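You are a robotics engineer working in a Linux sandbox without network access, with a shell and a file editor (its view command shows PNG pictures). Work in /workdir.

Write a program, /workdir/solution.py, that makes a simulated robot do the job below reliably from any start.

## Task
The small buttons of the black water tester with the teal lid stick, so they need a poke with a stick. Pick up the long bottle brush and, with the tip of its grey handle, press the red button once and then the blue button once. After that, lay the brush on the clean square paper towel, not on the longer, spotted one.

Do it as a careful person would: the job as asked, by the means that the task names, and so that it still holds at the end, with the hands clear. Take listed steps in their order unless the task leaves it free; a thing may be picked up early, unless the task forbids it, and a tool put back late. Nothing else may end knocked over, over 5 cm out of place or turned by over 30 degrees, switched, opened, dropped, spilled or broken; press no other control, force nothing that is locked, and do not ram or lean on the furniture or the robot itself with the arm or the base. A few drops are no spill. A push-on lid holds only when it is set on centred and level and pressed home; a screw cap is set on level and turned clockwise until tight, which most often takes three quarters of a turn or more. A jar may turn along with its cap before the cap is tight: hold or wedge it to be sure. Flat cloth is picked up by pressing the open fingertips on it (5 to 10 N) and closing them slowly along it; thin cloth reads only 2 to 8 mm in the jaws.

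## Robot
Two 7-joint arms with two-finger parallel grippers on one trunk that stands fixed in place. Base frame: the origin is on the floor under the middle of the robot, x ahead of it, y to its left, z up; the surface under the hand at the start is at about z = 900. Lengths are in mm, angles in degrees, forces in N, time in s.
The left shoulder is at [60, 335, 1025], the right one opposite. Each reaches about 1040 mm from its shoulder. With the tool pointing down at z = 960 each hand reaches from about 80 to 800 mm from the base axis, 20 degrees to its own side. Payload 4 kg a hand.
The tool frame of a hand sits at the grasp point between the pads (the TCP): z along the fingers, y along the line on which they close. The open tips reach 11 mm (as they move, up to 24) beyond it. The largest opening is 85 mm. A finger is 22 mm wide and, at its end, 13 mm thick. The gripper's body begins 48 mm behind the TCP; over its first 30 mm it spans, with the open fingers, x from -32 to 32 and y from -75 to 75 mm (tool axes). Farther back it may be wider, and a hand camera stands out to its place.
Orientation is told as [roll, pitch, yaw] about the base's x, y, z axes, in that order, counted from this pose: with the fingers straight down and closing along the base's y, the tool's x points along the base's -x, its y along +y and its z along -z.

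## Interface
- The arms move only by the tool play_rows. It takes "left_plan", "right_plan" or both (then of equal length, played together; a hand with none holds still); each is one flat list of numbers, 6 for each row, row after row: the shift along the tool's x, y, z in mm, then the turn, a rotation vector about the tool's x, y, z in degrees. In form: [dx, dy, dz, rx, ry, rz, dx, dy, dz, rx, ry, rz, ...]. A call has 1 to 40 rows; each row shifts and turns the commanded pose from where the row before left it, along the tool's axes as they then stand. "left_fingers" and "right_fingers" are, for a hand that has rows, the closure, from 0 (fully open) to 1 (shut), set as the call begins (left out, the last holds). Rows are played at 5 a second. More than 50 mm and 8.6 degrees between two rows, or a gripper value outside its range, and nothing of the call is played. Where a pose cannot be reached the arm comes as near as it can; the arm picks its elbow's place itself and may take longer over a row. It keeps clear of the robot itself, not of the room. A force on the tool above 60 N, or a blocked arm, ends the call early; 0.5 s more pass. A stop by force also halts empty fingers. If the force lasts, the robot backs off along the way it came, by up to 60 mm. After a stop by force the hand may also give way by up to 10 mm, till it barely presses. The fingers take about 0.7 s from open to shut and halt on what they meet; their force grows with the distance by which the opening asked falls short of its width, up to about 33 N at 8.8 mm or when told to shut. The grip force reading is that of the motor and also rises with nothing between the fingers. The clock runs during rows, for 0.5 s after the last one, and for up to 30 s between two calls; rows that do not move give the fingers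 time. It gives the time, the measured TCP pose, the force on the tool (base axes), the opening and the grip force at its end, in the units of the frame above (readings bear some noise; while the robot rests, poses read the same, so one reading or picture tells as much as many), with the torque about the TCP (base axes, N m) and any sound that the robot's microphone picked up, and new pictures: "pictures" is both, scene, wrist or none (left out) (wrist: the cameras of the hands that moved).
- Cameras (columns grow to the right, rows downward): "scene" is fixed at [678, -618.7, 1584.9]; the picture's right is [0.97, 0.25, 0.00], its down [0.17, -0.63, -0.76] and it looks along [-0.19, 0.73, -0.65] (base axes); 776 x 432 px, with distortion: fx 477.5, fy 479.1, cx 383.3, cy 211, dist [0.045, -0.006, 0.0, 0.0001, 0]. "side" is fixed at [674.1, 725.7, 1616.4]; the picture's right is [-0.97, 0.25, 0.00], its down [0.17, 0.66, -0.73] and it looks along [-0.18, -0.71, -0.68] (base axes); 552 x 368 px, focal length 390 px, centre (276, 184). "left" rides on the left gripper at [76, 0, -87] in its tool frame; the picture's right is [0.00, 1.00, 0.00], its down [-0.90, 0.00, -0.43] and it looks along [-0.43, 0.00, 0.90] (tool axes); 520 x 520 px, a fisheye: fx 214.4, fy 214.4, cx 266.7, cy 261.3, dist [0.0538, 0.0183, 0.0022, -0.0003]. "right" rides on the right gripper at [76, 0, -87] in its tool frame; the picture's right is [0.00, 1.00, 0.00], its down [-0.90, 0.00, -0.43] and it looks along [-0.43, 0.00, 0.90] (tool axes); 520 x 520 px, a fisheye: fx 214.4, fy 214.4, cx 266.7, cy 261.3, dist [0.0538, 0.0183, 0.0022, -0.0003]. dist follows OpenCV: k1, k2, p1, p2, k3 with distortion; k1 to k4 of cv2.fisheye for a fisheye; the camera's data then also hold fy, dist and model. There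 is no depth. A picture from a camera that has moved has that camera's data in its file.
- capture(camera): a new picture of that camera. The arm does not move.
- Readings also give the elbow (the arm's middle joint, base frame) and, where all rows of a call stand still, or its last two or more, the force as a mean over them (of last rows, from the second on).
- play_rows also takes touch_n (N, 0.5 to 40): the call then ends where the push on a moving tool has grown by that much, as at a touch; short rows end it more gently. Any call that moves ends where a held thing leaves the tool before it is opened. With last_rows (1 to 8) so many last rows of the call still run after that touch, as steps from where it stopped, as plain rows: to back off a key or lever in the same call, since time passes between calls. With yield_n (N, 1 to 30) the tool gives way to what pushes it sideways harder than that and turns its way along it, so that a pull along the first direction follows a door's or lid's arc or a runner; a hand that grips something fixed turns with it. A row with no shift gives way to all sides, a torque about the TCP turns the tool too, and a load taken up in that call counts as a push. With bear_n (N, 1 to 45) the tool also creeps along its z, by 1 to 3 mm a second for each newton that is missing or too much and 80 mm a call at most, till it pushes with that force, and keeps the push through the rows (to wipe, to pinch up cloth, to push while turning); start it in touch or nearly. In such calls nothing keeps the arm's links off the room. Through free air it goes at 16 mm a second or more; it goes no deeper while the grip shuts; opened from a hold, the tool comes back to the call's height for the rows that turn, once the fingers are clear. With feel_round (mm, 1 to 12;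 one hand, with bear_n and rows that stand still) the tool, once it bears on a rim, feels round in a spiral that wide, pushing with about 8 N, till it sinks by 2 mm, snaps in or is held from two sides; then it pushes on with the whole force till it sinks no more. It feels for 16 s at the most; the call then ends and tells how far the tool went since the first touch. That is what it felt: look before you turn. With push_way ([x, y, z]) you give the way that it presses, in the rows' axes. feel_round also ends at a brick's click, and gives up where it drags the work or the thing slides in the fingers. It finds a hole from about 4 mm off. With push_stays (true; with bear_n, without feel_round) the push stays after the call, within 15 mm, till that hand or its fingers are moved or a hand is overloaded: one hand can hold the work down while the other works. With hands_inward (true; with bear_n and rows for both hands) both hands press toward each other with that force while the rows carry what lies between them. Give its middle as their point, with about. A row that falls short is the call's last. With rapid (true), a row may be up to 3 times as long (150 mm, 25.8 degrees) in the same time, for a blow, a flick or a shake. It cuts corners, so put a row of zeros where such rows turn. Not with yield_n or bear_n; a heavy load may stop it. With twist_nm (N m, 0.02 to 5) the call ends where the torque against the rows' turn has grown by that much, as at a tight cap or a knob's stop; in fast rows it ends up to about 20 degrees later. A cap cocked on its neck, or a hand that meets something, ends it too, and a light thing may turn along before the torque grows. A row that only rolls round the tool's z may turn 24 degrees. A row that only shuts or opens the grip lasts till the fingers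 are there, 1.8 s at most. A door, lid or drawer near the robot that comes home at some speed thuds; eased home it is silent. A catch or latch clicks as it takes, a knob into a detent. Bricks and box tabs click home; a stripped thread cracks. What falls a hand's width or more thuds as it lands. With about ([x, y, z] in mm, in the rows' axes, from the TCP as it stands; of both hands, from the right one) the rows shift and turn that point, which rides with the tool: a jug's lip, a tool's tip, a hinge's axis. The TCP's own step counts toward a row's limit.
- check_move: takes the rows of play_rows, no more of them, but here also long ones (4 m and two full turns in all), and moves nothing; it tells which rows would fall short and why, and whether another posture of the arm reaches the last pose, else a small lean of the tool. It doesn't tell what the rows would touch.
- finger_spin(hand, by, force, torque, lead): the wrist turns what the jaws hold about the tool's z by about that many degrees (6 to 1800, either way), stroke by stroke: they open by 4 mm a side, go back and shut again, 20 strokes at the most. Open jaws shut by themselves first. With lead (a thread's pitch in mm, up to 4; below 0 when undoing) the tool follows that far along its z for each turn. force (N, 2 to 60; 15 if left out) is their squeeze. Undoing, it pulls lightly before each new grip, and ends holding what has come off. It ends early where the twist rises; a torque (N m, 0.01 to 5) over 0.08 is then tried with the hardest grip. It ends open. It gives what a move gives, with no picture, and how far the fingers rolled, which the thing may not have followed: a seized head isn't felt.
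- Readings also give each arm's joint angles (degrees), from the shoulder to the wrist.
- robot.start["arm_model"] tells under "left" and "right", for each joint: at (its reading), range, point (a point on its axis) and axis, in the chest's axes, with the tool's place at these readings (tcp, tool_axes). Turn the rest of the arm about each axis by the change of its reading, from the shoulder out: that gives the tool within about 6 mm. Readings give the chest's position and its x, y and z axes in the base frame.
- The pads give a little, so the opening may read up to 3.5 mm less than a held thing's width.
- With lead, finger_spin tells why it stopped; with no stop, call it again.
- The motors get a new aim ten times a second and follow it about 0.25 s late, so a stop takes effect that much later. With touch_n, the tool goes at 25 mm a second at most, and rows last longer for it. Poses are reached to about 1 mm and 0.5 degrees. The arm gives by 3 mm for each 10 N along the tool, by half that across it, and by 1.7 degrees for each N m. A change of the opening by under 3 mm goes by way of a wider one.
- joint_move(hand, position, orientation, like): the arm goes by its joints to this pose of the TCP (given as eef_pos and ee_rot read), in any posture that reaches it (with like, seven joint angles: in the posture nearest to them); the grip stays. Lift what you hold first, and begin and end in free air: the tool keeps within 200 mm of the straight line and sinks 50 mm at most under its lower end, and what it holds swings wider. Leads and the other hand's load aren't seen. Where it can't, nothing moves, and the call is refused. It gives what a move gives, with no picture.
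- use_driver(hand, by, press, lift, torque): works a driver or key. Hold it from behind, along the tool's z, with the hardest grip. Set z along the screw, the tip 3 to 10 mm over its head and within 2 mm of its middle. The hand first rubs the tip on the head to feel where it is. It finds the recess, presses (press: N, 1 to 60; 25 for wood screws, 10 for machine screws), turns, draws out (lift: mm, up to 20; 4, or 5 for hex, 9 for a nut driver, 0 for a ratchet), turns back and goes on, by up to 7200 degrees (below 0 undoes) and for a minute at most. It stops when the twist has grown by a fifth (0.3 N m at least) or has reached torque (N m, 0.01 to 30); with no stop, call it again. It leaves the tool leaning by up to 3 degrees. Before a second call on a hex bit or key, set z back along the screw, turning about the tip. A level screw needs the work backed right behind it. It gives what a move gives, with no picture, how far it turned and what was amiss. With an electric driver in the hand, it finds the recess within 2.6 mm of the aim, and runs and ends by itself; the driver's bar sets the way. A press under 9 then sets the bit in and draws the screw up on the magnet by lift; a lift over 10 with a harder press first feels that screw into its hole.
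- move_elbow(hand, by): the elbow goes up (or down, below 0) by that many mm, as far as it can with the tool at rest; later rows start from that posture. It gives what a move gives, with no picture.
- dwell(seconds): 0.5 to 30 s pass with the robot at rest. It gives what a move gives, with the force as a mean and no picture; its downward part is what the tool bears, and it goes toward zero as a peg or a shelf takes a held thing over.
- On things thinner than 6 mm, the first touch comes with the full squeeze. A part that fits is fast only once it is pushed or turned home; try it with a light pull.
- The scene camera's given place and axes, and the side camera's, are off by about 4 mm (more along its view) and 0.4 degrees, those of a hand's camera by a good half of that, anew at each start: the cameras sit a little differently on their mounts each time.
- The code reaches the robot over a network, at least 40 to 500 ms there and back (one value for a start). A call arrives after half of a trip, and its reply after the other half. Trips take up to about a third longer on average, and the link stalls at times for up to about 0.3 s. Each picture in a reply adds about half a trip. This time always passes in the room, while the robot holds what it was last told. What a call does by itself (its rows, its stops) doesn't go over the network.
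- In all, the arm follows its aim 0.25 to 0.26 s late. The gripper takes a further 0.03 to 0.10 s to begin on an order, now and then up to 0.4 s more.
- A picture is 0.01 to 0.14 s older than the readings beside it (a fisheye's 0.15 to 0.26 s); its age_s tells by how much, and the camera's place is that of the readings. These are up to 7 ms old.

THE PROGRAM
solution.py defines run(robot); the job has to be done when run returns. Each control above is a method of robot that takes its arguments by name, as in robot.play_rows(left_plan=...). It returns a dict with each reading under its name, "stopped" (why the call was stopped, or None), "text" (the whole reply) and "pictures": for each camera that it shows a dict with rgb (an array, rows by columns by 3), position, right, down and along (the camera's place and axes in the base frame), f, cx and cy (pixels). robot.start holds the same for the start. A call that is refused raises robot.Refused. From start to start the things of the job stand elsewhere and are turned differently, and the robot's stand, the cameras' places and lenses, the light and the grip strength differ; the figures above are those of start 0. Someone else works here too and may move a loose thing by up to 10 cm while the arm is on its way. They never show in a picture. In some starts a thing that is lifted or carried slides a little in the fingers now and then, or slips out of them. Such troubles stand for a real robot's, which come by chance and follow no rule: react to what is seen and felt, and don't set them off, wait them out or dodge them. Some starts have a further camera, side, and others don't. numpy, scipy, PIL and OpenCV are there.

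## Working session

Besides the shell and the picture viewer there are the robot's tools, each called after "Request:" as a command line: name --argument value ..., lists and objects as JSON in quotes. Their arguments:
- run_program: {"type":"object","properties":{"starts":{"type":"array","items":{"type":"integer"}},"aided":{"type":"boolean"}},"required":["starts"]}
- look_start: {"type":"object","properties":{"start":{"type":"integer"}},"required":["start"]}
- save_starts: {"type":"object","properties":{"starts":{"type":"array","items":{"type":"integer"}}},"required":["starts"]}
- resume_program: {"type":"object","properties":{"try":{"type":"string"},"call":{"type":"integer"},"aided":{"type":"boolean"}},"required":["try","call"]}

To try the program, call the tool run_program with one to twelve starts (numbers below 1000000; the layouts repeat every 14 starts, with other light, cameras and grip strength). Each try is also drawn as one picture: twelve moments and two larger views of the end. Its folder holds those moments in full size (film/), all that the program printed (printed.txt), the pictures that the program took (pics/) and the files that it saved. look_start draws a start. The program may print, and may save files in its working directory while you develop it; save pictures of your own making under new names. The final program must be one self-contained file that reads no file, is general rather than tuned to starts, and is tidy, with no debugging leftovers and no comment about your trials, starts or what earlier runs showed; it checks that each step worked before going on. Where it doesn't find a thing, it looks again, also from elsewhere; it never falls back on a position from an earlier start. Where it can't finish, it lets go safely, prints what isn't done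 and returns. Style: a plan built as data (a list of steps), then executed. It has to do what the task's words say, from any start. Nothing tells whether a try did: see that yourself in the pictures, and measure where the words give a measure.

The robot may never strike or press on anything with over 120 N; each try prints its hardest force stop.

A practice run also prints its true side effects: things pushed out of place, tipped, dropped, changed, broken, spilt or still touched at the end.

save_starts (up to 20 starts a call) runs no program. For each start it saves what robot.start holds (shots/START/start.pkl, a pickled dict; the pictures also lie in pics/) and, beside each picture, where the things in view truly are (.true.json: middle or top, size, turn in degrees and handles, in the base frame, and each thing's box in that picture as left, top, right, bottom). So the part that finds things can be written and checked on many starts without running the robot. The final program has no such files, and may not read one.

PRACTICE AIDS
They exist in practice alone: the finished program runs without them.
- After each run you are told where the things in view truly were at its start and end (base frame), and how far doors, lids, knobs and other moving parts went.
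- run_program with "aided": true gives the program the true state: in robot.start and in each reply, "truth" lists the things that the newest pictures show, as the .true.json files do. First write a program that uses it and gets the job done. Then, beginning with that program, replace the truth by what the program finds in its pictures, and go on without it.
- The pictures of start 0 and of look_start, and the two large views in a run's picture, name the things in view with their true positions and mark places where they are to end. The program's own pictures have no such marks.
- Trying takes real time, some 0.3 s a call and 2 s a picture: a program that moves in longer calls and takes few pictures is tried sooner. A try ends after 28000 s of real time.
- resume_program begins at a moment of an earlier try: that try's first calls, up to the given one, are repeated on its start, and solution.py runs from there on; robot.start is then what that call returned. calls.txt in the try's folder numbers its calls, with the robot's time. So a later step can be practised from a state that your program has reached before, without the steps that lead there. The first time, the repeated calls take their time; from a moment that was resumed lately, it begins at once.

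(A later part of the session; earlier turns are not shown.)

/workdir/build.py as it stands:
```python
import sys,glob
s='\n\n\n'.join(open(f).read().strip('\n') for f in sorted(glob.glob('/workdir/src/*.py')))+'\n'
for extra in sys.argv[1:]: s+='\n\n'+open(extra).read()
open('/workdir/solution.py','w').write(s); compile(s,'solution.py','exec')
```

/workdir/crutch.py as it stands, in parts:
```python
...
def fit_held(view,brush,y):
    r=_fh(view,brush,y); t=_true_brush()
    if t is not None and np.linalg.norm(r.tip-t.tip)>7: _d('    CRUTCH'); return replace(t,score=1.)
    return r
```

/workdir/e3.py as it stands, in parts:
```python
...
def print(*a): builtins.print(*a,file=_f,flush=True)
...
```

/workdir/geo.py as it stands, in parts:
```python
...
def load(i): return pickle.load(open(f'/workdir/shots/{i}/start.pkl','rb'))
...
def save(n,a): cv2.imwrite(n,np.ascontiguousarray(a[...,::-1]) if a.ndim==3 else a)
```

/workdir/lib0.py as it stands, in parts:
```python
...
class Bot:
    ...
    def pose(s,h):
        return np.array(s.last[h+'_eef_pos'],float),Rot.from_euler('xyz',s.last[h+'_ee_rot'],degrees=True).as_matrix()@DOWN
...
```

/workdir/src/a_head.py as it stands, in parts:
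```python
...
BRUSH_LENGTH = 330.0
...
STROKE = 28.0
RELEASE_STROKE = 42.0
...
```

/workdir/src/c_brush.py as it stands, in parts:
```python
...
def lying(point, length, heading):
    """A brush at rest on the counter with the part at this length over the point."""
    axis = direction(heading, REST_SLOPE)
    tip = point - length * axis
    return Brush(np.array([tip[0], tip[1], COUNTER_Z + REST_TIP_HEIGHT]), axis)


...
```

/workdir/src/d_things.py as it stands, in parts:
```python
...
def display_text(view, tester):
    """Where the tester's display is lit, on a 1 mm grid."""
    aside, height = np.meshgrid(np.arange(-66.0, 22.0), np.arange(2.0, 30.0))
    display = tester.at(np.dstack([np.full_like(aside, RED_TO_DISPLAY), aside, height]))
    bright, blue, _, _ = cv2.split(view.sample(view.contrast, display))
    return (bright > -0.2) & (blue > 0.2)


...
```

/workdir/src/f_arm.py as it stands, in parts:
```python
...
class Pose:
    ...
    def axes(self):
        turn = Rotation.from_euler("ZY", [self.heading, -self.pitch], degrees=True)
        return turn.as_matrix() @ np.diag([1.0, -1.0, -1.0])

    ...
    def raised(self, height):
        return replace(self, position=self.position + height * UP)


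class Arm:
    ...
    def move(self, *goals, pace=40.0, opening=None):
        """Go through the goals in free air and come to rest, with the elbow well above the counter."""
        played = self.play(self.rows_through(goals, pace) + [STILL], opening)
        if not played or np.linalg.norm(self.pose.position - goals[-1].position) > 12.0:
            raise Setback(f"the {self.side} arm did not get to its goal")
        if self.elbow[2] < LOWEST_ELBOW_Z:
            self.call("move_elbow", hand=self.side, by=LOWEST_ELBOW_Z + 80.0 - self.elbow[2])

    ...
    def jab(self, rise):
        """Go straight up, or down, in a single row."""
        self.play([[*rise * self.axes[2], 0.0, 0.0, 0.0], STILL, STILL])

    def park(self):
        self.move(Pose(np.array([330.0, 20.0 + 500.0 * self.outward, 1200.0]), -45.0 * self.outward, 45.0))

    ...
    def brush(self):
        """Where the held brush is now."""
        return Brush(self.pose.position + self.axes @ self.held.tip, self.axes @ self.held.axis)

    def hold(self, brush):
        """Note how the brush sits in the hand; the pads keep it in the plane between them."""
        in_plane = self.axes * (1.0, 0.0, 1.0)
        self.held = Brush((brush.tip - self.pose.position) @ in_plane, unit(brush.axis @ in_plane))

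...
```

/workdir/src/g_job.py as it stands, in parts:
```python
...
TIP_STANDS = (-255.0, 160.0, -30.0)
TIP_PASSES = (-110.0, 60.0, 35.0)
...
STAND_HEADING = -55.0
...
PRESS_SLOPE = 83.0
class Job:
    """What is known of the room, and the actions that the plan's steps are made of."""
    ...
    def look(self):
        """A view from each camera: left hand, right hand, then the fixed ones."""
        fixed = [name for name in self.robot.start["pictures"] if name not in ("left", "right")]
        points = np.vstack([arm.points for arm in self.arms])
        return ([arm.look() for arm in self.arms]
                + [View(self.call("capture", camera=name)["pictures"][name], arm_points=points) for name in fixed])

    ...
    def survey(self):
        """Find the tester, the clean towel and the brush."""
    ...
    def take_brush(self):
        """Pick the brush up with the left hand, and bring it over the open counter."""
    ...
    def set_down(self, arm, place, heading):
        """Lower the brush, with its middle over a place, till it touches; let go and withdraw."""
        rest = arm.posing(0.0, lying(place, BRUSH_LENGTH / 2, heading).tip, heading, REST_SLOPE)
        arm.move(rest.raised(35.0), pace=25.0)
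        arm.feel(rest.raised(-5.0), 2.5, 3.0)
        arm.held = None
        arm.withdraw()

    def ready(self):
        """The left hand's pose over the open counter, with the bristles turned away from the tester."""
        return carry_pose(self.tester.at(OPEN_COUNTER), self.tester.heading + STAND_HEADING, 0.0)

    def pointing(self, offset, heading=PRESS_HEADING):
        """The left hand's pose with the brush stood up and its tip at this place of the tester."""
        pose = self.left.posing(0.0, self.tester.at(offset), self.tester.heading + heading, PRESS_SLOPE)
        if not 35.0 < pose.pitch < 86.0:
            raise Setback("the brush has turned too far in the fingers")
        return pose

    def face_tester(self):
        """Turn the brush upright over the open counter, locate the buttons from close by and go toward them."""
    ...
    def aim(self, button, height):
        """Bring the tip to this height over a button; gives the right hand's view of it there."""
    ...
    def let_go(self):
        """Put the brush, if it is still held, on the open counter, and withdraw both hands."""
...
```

```bash
cd /workdir && python build.py; grep -n "face_tester\|press\|fit_held\|display\|find_tester\|>>>\|towel" runs/051_start206/dev.txt | cut -c1-215; for s in 304 108 303; do echo; grep "press\|fit_held" runs/051_start$s/dev.txt | cut -c1-150; done
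```

```text
8:    #7 find_tester score 0.00 at [776.4  60.2 969. ] hd -0.2 ERR [-3.6  5.2  0. ] (2.1s)
9:    #7 find_towel score 0.91 at [445.9 355.2 900. ] hd -3.0 ERR [-4.1  5.2  0. ] (0.4s)
23:[45.7] face_tester play_ l n=10 p=[ 518  224 1016] F=[-0.5, 0.1, -0.7] w=24.0 q=[-67  38 -65 124 -65  26 128] e=[ 151  563 1364]  
24:[49.3] face_tester play_ r n=15 p=[ 673  -84 1053] F=[-0.2, 0.2, 0.1] w=85.1 q=[138 -56 106 111   7 -12  50] e=[ 324 -551 1265]  
25:    #11 find_tester score 0.00 at [779.1  54.9 969. ] hd 0.0 ERR [-0.9 -0.1  0. ] (0.1s)
26:[51.3] face_tester play_ l n=6 p=[ 668  115 1083] F=[0.3, -0.2, 0.6] w=24.0 q=[-33  33 -56 104 -76   7 110] e=[ 242  458 1381]  
27:[53.4] press.aim play_ l n=6 p=[ 775   60 1074] F=[-1.4, 0.1, -0.2] w=23.8 q=[ -7  39 -29  83 -62  15  89] e=[ 319  369 1355]  
28:    #12 fit_held score 0.96 tip [774.5  61.2 998. ] hd -42 shift [-3.7  3.3  1.7] 3.7 ERR [-1.5 -0.5 -1. ] 1.0 (0.7s)
29:[55.4] press.aim play_ l n=2 p=[ 776   58 1075] F=[1.1, -0.7, -0.3] w=23.8 q=[-16  44 -45  85 -67   6 102] e=[ 335  417 1333]  
30:    #13 fit_held score 0.94 tip [ 779.8   55.  1000.4] hd -42 shift [ 0.5 -0.4  0.9] 0.1 ERR [-1.  -0.3 -1. ] 1.2 (0.8s)
31:    #13 display_text lit 0 (0.0s)
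32:[57.6] press.aim play_ l n=3 p=[ 777   56 1042] F=[0.0, 0.2, -0.7] w=23.8 q=[-20  52 -56  87 -64  -2 108] e=[ 365  450 1289]  
33:    #14 fit_held score 0.95 tip [779.9  54.  969.1] hd -44 shift [-0.3  0.3  1.1] 0.1 ERR [-1.   0.7 -0.3] 1.0 (0.7s)
34:[59.5] press play_ l n=3 p=[ 778   52 1036] F=[0.4, -0.2, 23.8] w=23.8 q=[-23  58 -65  88 -57  -8 109] e=[ 380  476 1255] click 
35:[60.8] press play_ l n=3 p=[ 777   53 1057] F=[-1.0, -0.3, -0.1] w=23.8 q=[-18  48 -50  86 -65   2 105] e=[ 353  434 1316]  
36:    #15 display_text lit 0 (0.1s)
37:>>> The red button clicked, but the display did not change.
38:[62.3] press.aim play_ l n=3 p=[ 776  101 1075] F=[0.2, -0.4, 0.0] w=23.8 q=[-21  43 -45  86 -64  11 101] e=[ 324  439 1335]  
39:    #16 fit_held score 0.90 tip [ 775.9  100.3 1001.4] hd -41 shift [-2.7  2.4 -0.4] 4.1 ERR [-0.6 -0.9 -0.7] 1.4 (0.5s)
40:    #16 display_text lit 0 (0.0s)
41:[64.2] press.aim play_ l n=3 p=[ 775  102 1042] F=[0.0, 0.3, -1.1] w=23.8 q=[-32  63 -74  91 -61 -10 120] e=[ 369  536 1222]  
42:    #17 fit_held score 0.91 tip [778.9  98.3 970.2] hd -41 shift [-0.6  0.5  1.2] 0.3 ERR [-1.9 -1.5  0.7] 1.7 (0.6s)
43:[66.3] press play_ l n=3 p=[ 775  100 1035] F=[0.1, -0.1, 22.3] w=23.2 q=[-33  68 -79  92 -52 -14 118] e=[ 380  550 1187] click 
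44:[67.5] press play_ l n=3 p=[ 780  104 1057] F=[0.0, 0.4, -1.2] w=23.2 q=[-31  59 -70  89 -62  -6 118] e=[ 361  522 1247]  
45:    #18 display_text lit 0 (0.1s)
46:>>> The blue button clicked, but the display did not change.
47:[70.3] lay_on_towel play_ l n=9 p=[ 518  219 1011] F=[0.0, -0.9, -0.3] w=23.2 q=[-72  62 -82 127 -45   6 118] e=[ 163  682 1228]  
48:[73.1] lay_on_towel play_ l n=11 p=[ 381  426 1008] F=[-0.4, 0.2, -1.1] w=23.2 q=[-57  10 -46 106   8  67  55] e=[  93  392 1443]  
49:[76.5] lay_on_towel play_ r n=11 p=[ 308   64 1101] F=[0.2, 0.3, 0.1] w=85.1 q=[ 71  -8  14 130 -18   4  21] e=[  44 -386 1439]  
50:    #19 find_towel score 0.89 at [449.3 354.5 900. ] hd -3.0 ERR [-0.7  4.5  0. ] (0.2s)
51:[78.1] lay_on_towel.set_down play_ l n=3 p=[386 424 964] F=[-0.4, 0.1, -0.8] w=23.2 q=[-45  18 -44 108  20  66  41] e=[ 144  423 1428]  
52:[81.7] lay_on_towel.set_down play_ l n=17 p=[385 427 930] F=[0.1, 0.5, 1.3] w=23.2 q=[-44  21 -44 112  24  60  36] e=[ 159  436 1421]  stopped in row 15 (left hand): the force on the tool changed by as much as wa
53:[83.7] lay_on_towel.set_down play_ l n=5 p=[385 427 930] F=[-0.8, 0.4, 1.2] w=46.7 q=[-44  21 -44 112  24  60  36] e=[ 159  436 1421]  
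54:[86.0] lay_on_towel.set_down play_ l n=8 p=[ 299  402 1109] F=[-0.3, 0.7, -0.6] w=46.7 q=[-56  -7 -41 100   3  89  64] e=[  24  288 1440]  
55:[89.8] check_towel joint r n=0 p=[ 370 -200 1171] F=[-0.1, 0.7, -0.5] w=85.1 q=[ 20 -18  -5 105   4  63 -12] e=[ -58 -378 1427]  
56:[90.8] check_towel play_ r n=2 p=[ 370 -200 1169] F=[-0.4, -0.3, -0.3] w=85.1 q=[ 20 -18  -5 106   4  63 -12] e=[ -59 -380 1424]  
57:[96.3] check_towel joint l n=0 p=[ 370  200 1170] F=[-0.6, 0.0, 0.8] w=46.7 q=[  8 -16 -21 103   9  66 -31] e=[ -61  350 1427]  
58:[97.3] check_towel play_ l n=2 p=[ 370  200 1170] F=[-0.5, -0.2, 0.5] w=85.0 q=[  8 -16 -21 103   9  66 -31] e=[ -59  347 1427]  
60:    #23 find_towel score 0.65 at [445.  354.5 900. ] hd -3.0 ERR [-5.   5.5  0. ] (0.1s)
61:>>> Done: both buttons are pressed and the brush lies on the clean towel.

[55.5] press.aim play_ l n=7 p=[ 776   59 1065] F=[-0.6, 0.8, -1.0] w=24.4 q=[-10  41 -33  82 -58  14  88] e=[ 330  383 1345]  
    #12 fit_held score 0.91 tip [781.   54.3 995.3] hd -42 shift [ 0.8 -0.7  2.2] 0.4 ERR [-0.9 -1.1  0.9] 1.4 (0.6s)
[57.4] press.aim play_ l n=3 p=[ 777   61 1040] F=[0.4, 0.0, 0.2] w=24.4 q=[-11  44 -36  84 -60  11  94] e=[ 342  393 1332]  
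    #13 fit_held score 0.83 tip [781.5  57.1 969.3] hd -44 shift [-0.3  0.3 -1. ] 0.3 ERR [-1.4 -0.7 -0.2] 1.4 (0.5s)
[59.3] press play_ l n=3 p=[ 778   58 1033] F=[-0.4, -0.3, 20.3] w=24.4 q=[-16  48 -45  85 -61   5 101] e=[ 357  420 1311] click 
[60.5] press play_ l n=3 p=[ 778   62 1054] F=[0.0, 0.3, -1.1] w=24.4 q=[-10  42 -33  83 -59  14  91] e=[ 334  384 1340]  
[61.9] press.aim play_ l n=3 p=[ 779  102 1070] F=[-0.3, 0.6, -0.2] w=24.4 q=[-13  39 -30  82 -59  20  90] e=[ 318  395 1352]  
    #15 fit_held score 0.89 tip [ 782.    99.6 1000.3] hd -44 shift [-1.2  1.1  1.2] 0.9 ERR [-2.4  0.8  0.8] 1.2 (0.7s)
[64.0] press.aim play_ l n=3 p=[ 777  104 1039] F=[-0.2, -0.3, -0.4] w=24.4 q=[-19  45 -40  86 -64  13 102] e=[ 334  429 1325]  
    #16 fit_held score 0.85 tip [781.5  99.1 969.1] hd -41 shift [ 0.5 -0.4 -0.4] 0.2 ERR [-1.4  0.2 -0.3] 1.0 (0.5s)
[65.8] press play_ l n=3 p=[ 779  100 1032] F=[-0.3, -0.6, 23.2] w=24.4 q=[-23  49 -49  87 -65   7 109] e=[ 344  455 1304] click 
[67.0] press play_ l n=3 p=[ 780  102 1055] F=[-1.0, 0.4, -0.1] w=24.4 q=[-16  42 -36  84 -62  16  97] e=[ 328  415 1338]  
>>> Done: both buttons are pressed and the brush lies on the clean towel.

[53.7] press.aim play_ l n=7 p=[ 776   55 1072] F=[-0.1, 0.1, 0.3] w=24.5 q=[ -8  40 -32  82 -58  14  87] e=[ 322  374 1349]  
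    #12 fit_held score 0.92 tip [ 779.9   52.4 1000.4] hd -44 shift [ 0.2 -0.2  0.8] 0.4 ERR [-0.5  0.1  0.1] 0.2 (0.7s)
[55.6] press.aim play_ l n=3 p=[ 778   60 1042] F=[-0.7, 0.1, -0.8] w=24.5 q=[-10  43 -35  84 -62  12  95] e=[ 340  386 1335]  
    #13 fit_held score 0.89 tip [780.   57.8 969.8] hd -43 shift [-0.7  0.6  0. ] 0.3 ERR [-0.9  1.  -0.6] 0.1 (0.7s)
[57.4] press.aim play_ l n=2 p=[ 777   58 1042] F=[0.2, -0.4, -0.4] w=24.5 q=[-11  44 -37  84 -63  10  96] e=[ 341  393 1332]  
    #14 fit_held score 0.88 tip [779.1  56.1 969.6] hd -42 shift [-0.   0.  -0.8] 0.1 ERR [-1.3  1.8 -1.7] 0.4 (0.6s)
[59.2] press play_ l n=3 p=[ 776   57 1034] F=[-1.1, 0.4, 18.5] w=24.5 q=[-16  48 -46  86 -64   4 103] e=[ 355  418 1311] click 
[60.4] press play_ l n=3 p=[ 777   58 1056] F=[-0.1, 0.7, -0.8] w=24.5 q=[ -9  41 -33  83 -62  12  92] e=[ 333  381 1343]  
[61.9] press.aim play_ l n=3 p=[ 775  101 1072] F=[0.9, -0.6, -0.2] w=24.5 q=[-14  39 -32  84 -61  19  92] e=[ 312  397 1353]  
    #16 fit_held score 0.90 tip [ 776.9   99.3 1001.6] hd -41 shift [-0.9  0.8  2. ] 1.1 ERR [-2.   1.4  0.1] 0.6 (0.7s)
[63.9] press.aim play_ l n=3 p=[ 778  102 1040] F=[-0.2, 0.5, -0.3] w=24.5 q=[-18  44 -40  86 -64  12 102] e=[ 335  428 1326]  
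    #17 fit_held score 0.90 tip [781.7  99.6 969.5] hd -44 shift [ 1.  -0.9  0. ] 0.6 ERR [-0.7  1.2  0.2] 0.2 (0.6s)
[65.5] press.aim play_ l n=2 p=[ 778  101 1040] F=[-0.2, 0.0, -1.5] w=24.5 q=[-18  44 -41  86 -64  11 102] e=[ 335  431 1326]  
    #18 fit_held score 0.90 tip [780.8  98.3 969.3] hd -43 shift [ 0.  -0.  -0.2] 0.1 ERR [-0.6  0.5 -0.2] 0.3 (0.8s)
[67.6] press play_ l n=3 p=[ 778   98 1034] F=[-0.9, 1.2, 24.0] w=24.5 q=[-23  49 -51  88 -65   4 110] e=[ 350  458 1302] click 
[68.8] press play_ l n=3 p=[ 780   99 1054] F=[0.1, -0.5, 0.3] w=24.5 q=[-16  42 -37  85 -63  14  98] e=[ 329  415 1337]  
>>> Done: both buttons are pressed and the brush lies on the clean towel.

[60.2] press.aim play_ l n=7 p=[ 778  106 1067] F=[0.2, -0.1, -0.9] w=24.2 q=[-28  52 -64  82  36  13  12] e=[ 348  489 1289]  
    #12 fit_held score 0.96 tip [780.9 103.1 993.9] hd -42 shift [ 0.6 -0.6 -4.1] 0.2 ERR [ 0.  -1.3 -0.5] 1.2 (0.7s)
[62.2] press.aim play_ l n=2 p=[ 777  107 1072] F=[0.4, -0.1, 0.0] w=24.2 q=[-28  52 -65  82  36  14  12] e=[ 345  492 1291]  
    #13 fit_held score 0.96 tip [780.  104.1 999.7] hd -42 shift [-0.2  0.1  0.2] 0.2 ERR [-0.8 -1.2  0.3] 1.2 (0.6s)
[64.4] press.aim play_ l n=3 p=[ 776  107 1042] F=[-0.8, -0.1, -0.5] w=24.2 q=[-27  52 -61  85  36   8  11] e=[ 352  486 1286]  
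    #14 fit_held score 0.92 tip [779.2 103.8 969.3] hd -42 shift [-0.4  0.3 -0.7] 0.2 ERR [-0.6 -1.5 -1.1] 1.2 (0.8s)
[66.8] press play_ l n=3 p=[ 778  105 1035] F=[-0.2, -0.2, 20.9] w=24.2 q=[-27  53 -59  87  37   4  12] e=[ 356  488 1285] click 
[68.1] press play_ l n=3 p=[ 778  106 1057] F=[0.5, -0.2, -0.9] w=24.2 q=[-27  52 -62  84  36  10  12] e=[ 347  489 1288]  
[69.8] press.aim play_ l n=3 p=[ 777  151 1072] F=[0.2, -0.3, -0.9] w=24.2 q=[-34  55 -70  83  37  17  16] e=[ 333  530 1274]  
    #16 fit_held score 0.92 tip [ 777.8  149.5 1000.3] hd -42 shift [-2.2  2.   1.4] 3.4 ERR [-0.7 -0.7  0.4] 1.0 (0.7s)
[72.1] press.aim play_ l n=3 p=[ 776  150 1042] F=[0.0, 1.4, -0.3] w=24.2 q=[-35  57 -68  88  39   7  17] e=[ 340  540 1255]  
    #17 fit_held score 0.91 tip [780.4 146.5 970. ] hd -44 shift [-0.1  0.1 -0.1] 0.1 ERR [-0.5 -0.9 -0.4] 1.0 (0.8s)
[74.5] press play_ l n=3 p=[ 779  149 1034] F=[0.9, -0.7, 21.1] w=24.2 q=[-35  58 -66  89  39   3  18] e=[ 347  539 1252] click 
[75.8] press play_ l n=3 p=[ 777  150 1056] F=[-0.2, 0.5, 0.0] w=24.2 q=[-35  57 -69  87  38   9  17] e=[ 339  537 1264]  
>>> Done: both buttons are pressed and the brush lies on the clean towel.
```

```bash
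cd /workdir && python - <<'E'
import pickle
from PIL import Image
L=pickle.load(open('runs/051_start206/log.pkl','rb'))
W=Image.new('RGB',(3*440,440))
for i,k in enumerate((13,14,15)):
    W.paste(Image.fromarray(L[k]['pic']['rgb']).crop((150,100,370,320)).resize((440,440),Image.LANCZOS),(i*440,0))
    tr=L[k]['truth']; tr=tr['things'] if isinstance(tr,dict) else tr
    print([(t['name'],t.get('now'),t.get('tilt'),t['handles']) for t in tr if t['name'] in('power button','bottle brush')])
W.save('z.png')
E
```

```text
[('bottle brush', None, 78, [[785.0, 50.0, 1056.0]]), ('power button', -0.0, None, [[780.0, 55.0, 969.0]])]
[('bottle brush', None, 78, [[785.0, 48.0, 1024.0]]), ('power button', -0.0, None, [[780.0, 55.0, 969.0]])]
[('bottle brush', None, 73, [[785.0, 46.0, 1038.0]]), ('power button', -0.0, None, [[780.0, 55.0, 969.0]])]
```

View /workdir/z.png

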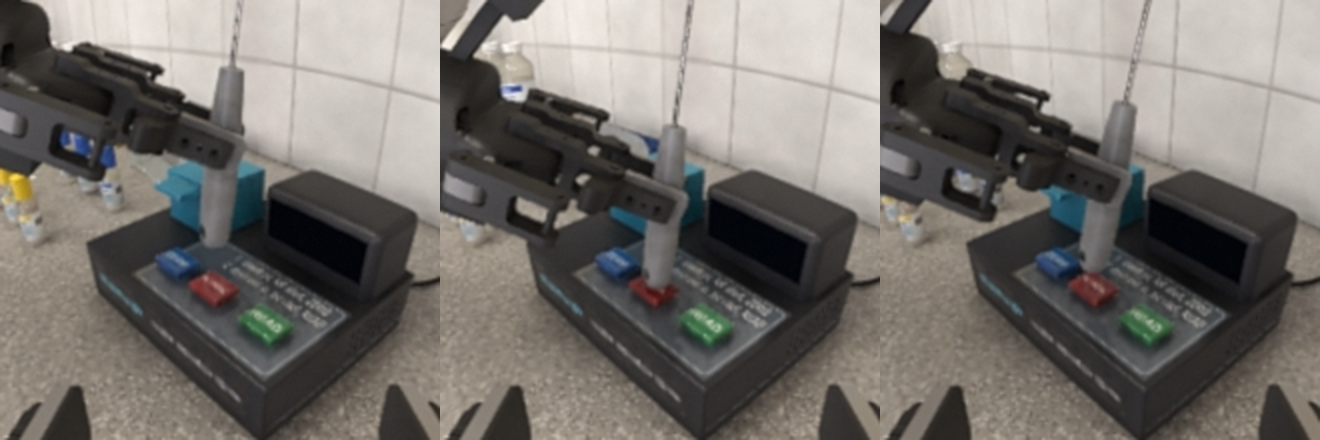

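```bash
cd /workdir && cat > x13.py <<'E'
N=220
def run(robot):
    global PRESS_SLOPE
    job=Job(robot); out=[]; L=job.left; grip=0; known=False; rng=np.random.default_rng(int(abs(robot.start['right_eef_pos'][0]*1e2)))
    lit=lambda v:int(display_text(v,job.tester).sum()>60)
    last={}
    call0=job.call
    def call(c,**a):
        r=call0(c,**a); last['r']=r
        if 'left_eef_pos' in r: last['q']=np.array(r['left_joint angles'])
        return r
    job.call=call
    for a in job.arms: a.call=call
    def tr():
        t=last['r']['truth']; t=t['things'] if isinstance(t,dict) else t
        return [x for x in t if x['name']=='bottle brush'][0]
    while len(out)<N and grip<40:
        grip+=1
        try:
            if known: L.move(L.pose.raised(40.),opening=85.)
            else: job.survey()
            known=False; PRESS_SLOPE=83.
            job.take_brush(); job.face_tester(); s0=lit(job.aim('red',30.))
            for i in range(14):
                if i%4==3: job.call('move_elbow',hand='left',by=float(rng.uniform(1130,1400)-L.elbow[2]))
                L.move(job.pointing((0,0,30.)),pace=25.); c0=job.clicks
                h0=rng.choice([1.,2.5]); L.move(job.pointing((0,0,h0)),pace=25.)
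                t=tr(); h=t['handles'][0][2]-55-969; z0=L.pose.position[2]; cm=job.clicks-c0; q0=last['q']; op=L.opening; pitch=L.pose.pitch; ez=L.elbow[2]
                if i==0: z00=z0-h
                __import__('time').sleep(0.7)
                L.jab(-STROKE); F=last['r']['left_force'][2]; c1=job.clicks-c0-cm; q1=last['q']; dz=z0-L.pose.position[2]
                L.jab(RELEASE_STROKE); v=job.right.look(); s1=lit(v); t1=tr()
                out.append((s1!=s0,c1,cm,h,(z0-h)-(L.pose.position[2]-(t1['handles'][0][2]-55-969)),op,L.opening,grip,i,pitch,t['tilt'],0,t['tilt']-t1['tilt'],F,dz,ez,q0[4],q0[5],q1[5],q1[2]-q0[2],q1[4]-q0[4],h0)); s0=s1
                seen=fit_held(v,L.brush,L.axes[:,1])
                if seen.score<.6: break
                L.hold(seen)
                if z00-(z0-h)>10 or L.pose.pitch>77 or len(out)>=N: break
            L.move(job.pointing(TIP_PASSES),job.pointing(TIP_STANDS,STAND_HEADING))
            job.right.park(); L.move(job.ready()); m=L.brush.middle; hd=L.pose.heading
            job.set_down(L,m,hd); job.brush=lying(m,BRUSH_LENGTH/2,hd); known=True
        except (Setback,robot.Refused) as e: print(str(e)[:25],end='; '); job.let_go()
        np.savetxt('res.txt',out,'%.1f')
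    print(len(out),grip)
E
python build.py x13.py
```

```text
(no output)
```

Request:
run_program --starts '[304,206,303,108,317]' --aided true

```text
start 304: the program ran to its end; ended at 2821 s after 1906 calls; force stops 0; side effects: none; picture: runs/052_start304/film.png
truly, at the start (base frame, mm): bottle brush middle [410.0, 12.0, 932.0], turned -84.0 degrees; power button middle [780.0, 55.0, 966.0], slid to -0.0 (shut 0.0, open 3.0); zero button middle [780.0, 98.0, 966.0], slid to -0.0 (shut 0.0, open 3.0); spare paper towel middle [450.0, 350.0, 900.0]; chlorine tablet middle [695.0, -280.0, 911.0], turned -90.0 degrees; pool thermometer middle [743.0, -150.0, 907.0], turned -70.0 degrees; chlorine tablet middle [723.0, -252.0, 911.0], turned -90.0 degrees; tablet tub middle [723.0, -280.0, 930.0], turned -90.0 degrees; read button middle [780.0, 5.0, 966.0], slid to -0.0 (shut 0.0, open 3.0); chlorine comparator middle [628.0, 454.0, 947.0], turned -96.0 degrees; chlorine tablet middle [723.0, -308.0, 911.0], turned -90.0 degrees; yellow dropper cap middle [740.0, 340.0, 971.0], turned -85.0 degrees; chlorine tablet middle [751.0, -280.0, 911.0], turned -90.0 degrees; top right test bench drawer middle [651.0, -163.0, 769.0], slid to 0.0 (shut 0.0, open 655.0); dpd dye dropper middle [740.0, 340.0, 940.0], turned -85.0 degrees; yellow dropper cap middle [740.0, 410.0, 971.0], turned -82.0 degrees
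truly, at the end (base frame, mm): bottle brush middle [509.0, 66.0, 925.0], turned -50.0 degrees; power button middle [780.0, 55.0, 966.0], slid to -0.0 (shut 0.0, open 3.0); zero button middle [780.0, 98.0, 966.0], slid to -0.0 (shut 0.0, open 3.0); spare paper towel middle [450.0, 350.0, 900.0]; chlorine comparator middle [628.0, 454.0, 947.0], turned -96.0 degrees; yellow dropper cap middle [740.0, 340.0, 971.0], turned -85.0 degrees; dpd dye dropper middle [740.0, 340.0, 940.0], turned -85.0 degrees; yellow dropper cap middle [740.0, 410.0, 971.0], turned -82.0 degrees
truly, parts that move: power button slides from 0 (shut) to 3 (open) mm: -0 at the start, -0 to 3 on the way, -0 at the end; zero button slides from 0 (shut) to 3 (open) mm: -0 at the start, -0 to -0 on the way, -0 at the end; read button slides from 0 (shut) to 3 (open) mm: -0 at the start, -0 to -0 on the way, -0 at the end; top right test bench drawer slides from 0 (shut) to 655 (open) mm: 0 at the start, 0 to 0 on the way, 0 at the end; photometer lid turns from 0 (shut) to 88 (open) degrees: -0 at the start, -0 to -0 on the way, -0 at the end
the brush has turned too ; 220 29

start 206: the program ran to its end; ended at 3140 s after 2090 calls; force stops 0; side effects: none; picture: runs/052_start206/film.png
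truly, at the start (base frame, mm): bottle brush middle [410.0, 12.0, 932.0], turned -84.0 degrees; power button middle [780.0, 55.0, 966.0], slid to -0.0 (shut 0.0, open 3.0); zero button middle [780.0, 98.0, 966.0], slid to -0.0 (shut 0.0, open 3.0); spare paper towel middle [450.0, 350.0, 900.0]
truly, at the end (base frame, mm): bottle brush middle [504.0, 69.0, 925.0], turned -51.0 degrees; power button middle [780.0, 55.0, 966.0], slid to -0.0 (shut 0.0, open 3.0); zero button middle [780.0, 98.0, 966.0], slid to -0.0 (shut 0.0, open 3.0); spare paper towel middle [448.0, 387.0, 900.0]; chlorine comparator middle [628.0, 454.0, 947.0], turned -96.0 degrees; yellow dropper cap middle [740.0, 340.0, 971.0], turned -85.0 degrees; dpd dye dropper middle [740.0, 340.0, 940.0], turned -85.0 degrees; yellow dropper cap middle [740.0, 410.0, 971.0], turned -82.0 degrees
truly, parts that move: power button slides from 0 (shut) to 3 (open) mm: -0 at the start, -0 to 3 on the way, -0 at the end; zero button slides from 0 (shut) to 3 (open) mm: -0 at the start, -0 to -0 on the way, -0 at the end; read button slides from 0 (shut) to 3 (open) mm: -0 at the start, -0 to -0 on the way, -0 at the end; photometer lid turns from 0 (shut) to 88 (open) degrees: -0 at the start, -0 to -0 on the way, -0 at the end
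the brush is not where it; the brush slipped out of ; the brush slipped out of ; the brush slipped out of ; it found no way there; no; the brush slipped out of ; the brush slipped out of ; the brush slipped out of ; the brush slipped out of ; 220 37

start 303: the program ran to its end; ended at 3084 s after 1938 calls; force stops 0; side effects: none; picture: runs/052_start303/film.png
truly, at the start (base frame, mm): bottle brush middle [469.0, -58.0, 932.0], turned 102.0 degrees; power button middle [780.0, 105.0, 966.0], slid to -0.0 (shut 0.0, open 3.0); zero button middle [780.0, 148.0, 966.0], slid to -0.0 (shut 0.0, open 3.0); spare paper towel middle [450.0, 400.0, 900.0]; chlorine comparator middle [628.0, 504.0, 947.0], turned -96.0 degrees; yellow dropper cap middle [740.0, 390.0, 971.0], turned -85.0 degrees; chlorine tablet middle [617.0, -202.0, 911.0], turned -90.0 degrees; tablet tub middle [617.0, -230.0, 930.0], turned -90.0 degrees; pool thermometer middle [637.0, -100.0, 907.0], turned -70.0 degrees; yellow dropper cap middle [740.0, 460.0, 971.0], turned -82.0 degrees; dpd dye dropper middle [740.0, 390.0, 940.0], turned -85.0 degrees; chlorine tablet middle [617.0, -258.0, 911.0], turned -90.0 degrees; chlorine tablet middle [645.0, -230.0, 911.0], turned -90.0 degrees; dpd buffer dropper middle [740.0, 460.0, 940.0], turned -82.0 degrees; red dropper cap middle [740.0, 530.0, 971.0], turned -79.0 degrees; phenol red dropper middle [740.0, 530.0, 940.0], turned -79.0 degrees
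truly, at the end (base frame, mm): bottle brush middle [508.0, 115.0, 925.0], turned -51.0 degrees; power button middle [780.0, 105.0, 966.0], slid to -0.0 (shut 0.0, open 3.0); zero button middle [780.0, 148.0, 966.0], slid to -0.0 (shut 0.0, open 3.0); spare paper towel middle [450.0, 400.0, 900.0]; chlorine comparator middle [628.0, 504.0, 947.0], turned -96.0 degrees; yellow dropper cap middle [740.0, 390.0, 971.0], turned -85.0 degrees; dpd dye dropper middle [740.0, 390.0, 940.0], turned -85.0 degrees
truly, parts that move: power button slides from 0 (shut) to 3 (open) mm: -0 at the start, -0 to 3 on the way, -0 at the end; zero button slides from 0 (shut) to 3 (open) mm: -0 at the start, -0 to -0 on the way, -0 at the end; read button slides from 0 (shut) to 3 (open) mm: -0 at the start, -0 to -0 on the way, -0 at the end; photometer lid turns from 0 (shut) to 88 (open) degrees: -0 at the start, -0 to -0 on the way, -0 at the end
220 31

start 108: the program ran to its end; ended at 2293 s after 1608 calls; force stops 0; side effects: none; picture: runs/052_start108/film.png
truly, at the start (base frame, mm): bottle brush middle [410.0, 12.0, 932.0], turned -84.0 degrees; power button middle [780.0, 55.0, 966.0], slid to -0.0 (shut 0.0, open 3.0); zero button middle [780.0, 98.0, 966.0], slid to -0.0 (shut 0.0, open 3.0); spare paper towel middle [450.0, 350.0, 900.0]; chlorine comparator middle [628.0, 454.0, 947.0], turned -96.0 degrees; yellow dropper cap middle [740.0, 340.0, 971.0], turned -85.0 degrees; yellow dropper cap middle [740.0, 410.0, 971.0], turned -82.0 degrees; dpd dye dropper middle [740.0, 340.0, 940.0], turned -85.0 degrees; dpd buffer dropper middle [740.0, 410.0, 940.0], turned -82.0 degrees; red dropper cap middle [740.0, 480.0, 971.0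], turned -79.0 degrees; phenol red dropper middle [740.0, 480.0, 940.0], turned -79.0 degrees; blue dropper cap middle [850.0, 340.0, 971.0], turned -94.0 degrees; blue dropper cap middle [850.0, 410.0, 971.0], turned -91.0 degrees; edta titrant dropper middle [850.0, 340.0, 940.0], turned -94.0 degrees
truly, at the end (base frame, mm): bottle brush middle [512.0, 67.0, 932.0], turned -54.0 degrees; power button middle [780.0, 55.0, 966.0], slid to -0.0 (shut 0.0, open 3.0); zero button middle [780.0, 98.0, 966.0], slid to -0.0 (shut 0.0, open 3.0); spare paper towel middle [450.0, 350.0, 900.0]; chlorine comparator middle [628.0, 454.0, 947.0], turned -96.0 degrees; yellow dropper cap middle [740.0, 340.0, 971.0], turned -85.0 degrees; dpd dye dropper middle [740.0, 340.0, 940.0], turned -85.0 degrees; yellow dropper cap middle [740.0, 410.0, 971.0], turned -82.0 degrees
truly, parts that move: power button slides from 0 (shut) to 3 (open) mm: -0 at the start, -0 to 3 on the way, -0 at the end; zero button slides from 0 (shut) to 3 (open) mm: -0 at the start, -0 to -0 on the way, -0 at the end; read button slides from 0 (shut) to 3 (open) mm: -0 at the start, -0 to -0 on the way, -0 at the end; photometer lid turns from 0 (shut) to 88 (open) degrees: -0 at the start, -0 to -0 on the way, -0 at the end
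220 18

start 317: the program ran to its end; ended at 3231 s after 2076 calls; force stops 0; side effects: thermometer was pushed out of place; picture: runs/052_start317/film.png
truly, at the start (base frame, mm): bottle brush middle [469.0, -58.0, 932.0], turned 102.0 degrees; power button middle [780.0, 105.0, 966.0], slid to -0.0 (shut 0.0, open 3.0); zero button middle [780.0, 148.0, 966.0], slid to -0.0 (shut 0.0, open 3.0); spare paper towel middle [450.0, 400.0, 900.0]; chlorine tablet middle [589.0, -230.0, 911.0], turned -90.0 degrees; pool thermometer middle [637.0, -100.0, 907.0], turned -70.0 degrees; chlorine tablet middle [617.0, -202.0, 911.0], turned -90.0 degrees; tablet tub middle [617.0, -230.0, 930.0], turned -90.0 degrees; chlorine tablet middle [617.0, -258.0, 911.0], turned -90.0 degrees; chlorine tablet middle [645.0, -230.0, 911.0], turned -90.0 degrees; spare sample bottle cap middle [757.0, -220.0, 1023.0], turned -84.0 degrees
truly, at the end (base frame, mm): bottle brush middle [522.0, 122.0, 922.0], turned -62.0 degrees; power button middle [780.0, 105.0, 966.0], slid to -0.0 (shut 0.0, open 3.0); zero button middle [780.0, 148.0, 966.0], slid to -0.0 (shut 0.0, open 3.0); spare paper towel middle [450.0, 400.0, 900.0]; chlorine comparator middle [628.0, 504.0, 947.0], turned -96.0 degrees; yellow dropper cap middle [740.0, 390.0, 971.0], turned -85.0 degrees; dpd dye dropper middle [740.0, 390.0, 940.0], turned -85.0 degrees
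truly, parts that move: power button slides from 0 (shut) to 3 (open) mm: -0 at the start, -0 to 3 on the way, -0 at the end; zero button slides from 0 (shut) to 3 (open) mm: -0 at the start, -0 to -0 on the way, -0 at the end; read button slides from 0 (shut) to 3 (open) mm: -0 at the start, -0 to -0 on the way, -0 at the end; photometer lid turns from 0 (shut) to 88 (open) degrees: -0 at the start, -0 to -0 on the way, -0 at the end
the brush slipped out of ; the brush slipped out of ; the brush slipped out of ; the brush slipped out of ; the brush slipped out of ; the brush slipped out of ; the brush slipped out of ; the left arm did not get ; the brush slipped out of ; the brush slipped out of ; the brush slipped out of ; the brush slipped out of ; the brush slipped out of ; the brush slipped out of ; 196 40
```

```bash
cd /workdir && python build.py && wc -l solution.py && cat r8.py && ls runs | tail -20
```

```text
968 solution.py
import numpy as np,glob,sys
np.set_printoptions(linewidth=200,suppress=True)
names='tog c1 cm h slide op0 op1 grip i pitch tilt stop'.split()+sys.argv[2].split(',')
A=[]
for r in sys.argv[1].split(','):
  for f in sorted(glob.glob(f'runs/{r}_*/res.txt')):
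    a=np.loadtxt(f,ndmin=2); A.append(np.c_[a,np.full(len(a),int(f.split('start')[1][:-8]))])
a=np.vstack(A); D=dict(zip(names+['start'],a.T))
miss=(D['tog']==0)&(D['c1']==0); one=(D['tog']==0)&(D['c1']==1); two=(D['c1']+D['cm']>1); soft=(D['tog']==1)&(D['c1']==0)
print(len(a),'miss',miss.sum(),'one',one.sum(),'two',two.sum(),'soft',soft.sum(),'stop',D['stop'].sum())
def tab(name,edges=None,m=None):
    m=~miss if m is None else m&~miss
    v=D[name]
    ks=[(lo,(v>=lo)&(v<hi)) for lo,hi in zip(edges,edges[1:])] if edges else [(x,v==x) for x in np.unique(v)]
    print(' ',name,'  '.join(f'{lo:g}:{one[k&m].sum()}+{two[k&m].sum()}/{(k&m).sum()}' for lo,k in ks))
049_start302
049_start305
049_start306
049_start310
049_start311
050_start207
050_start301
050_start305
050_start306
050_start310
050_start311
051_start108
051_start206
051_start303
051_start304
052_start108
052_start206
052_start303
052_start304
052_start317
```

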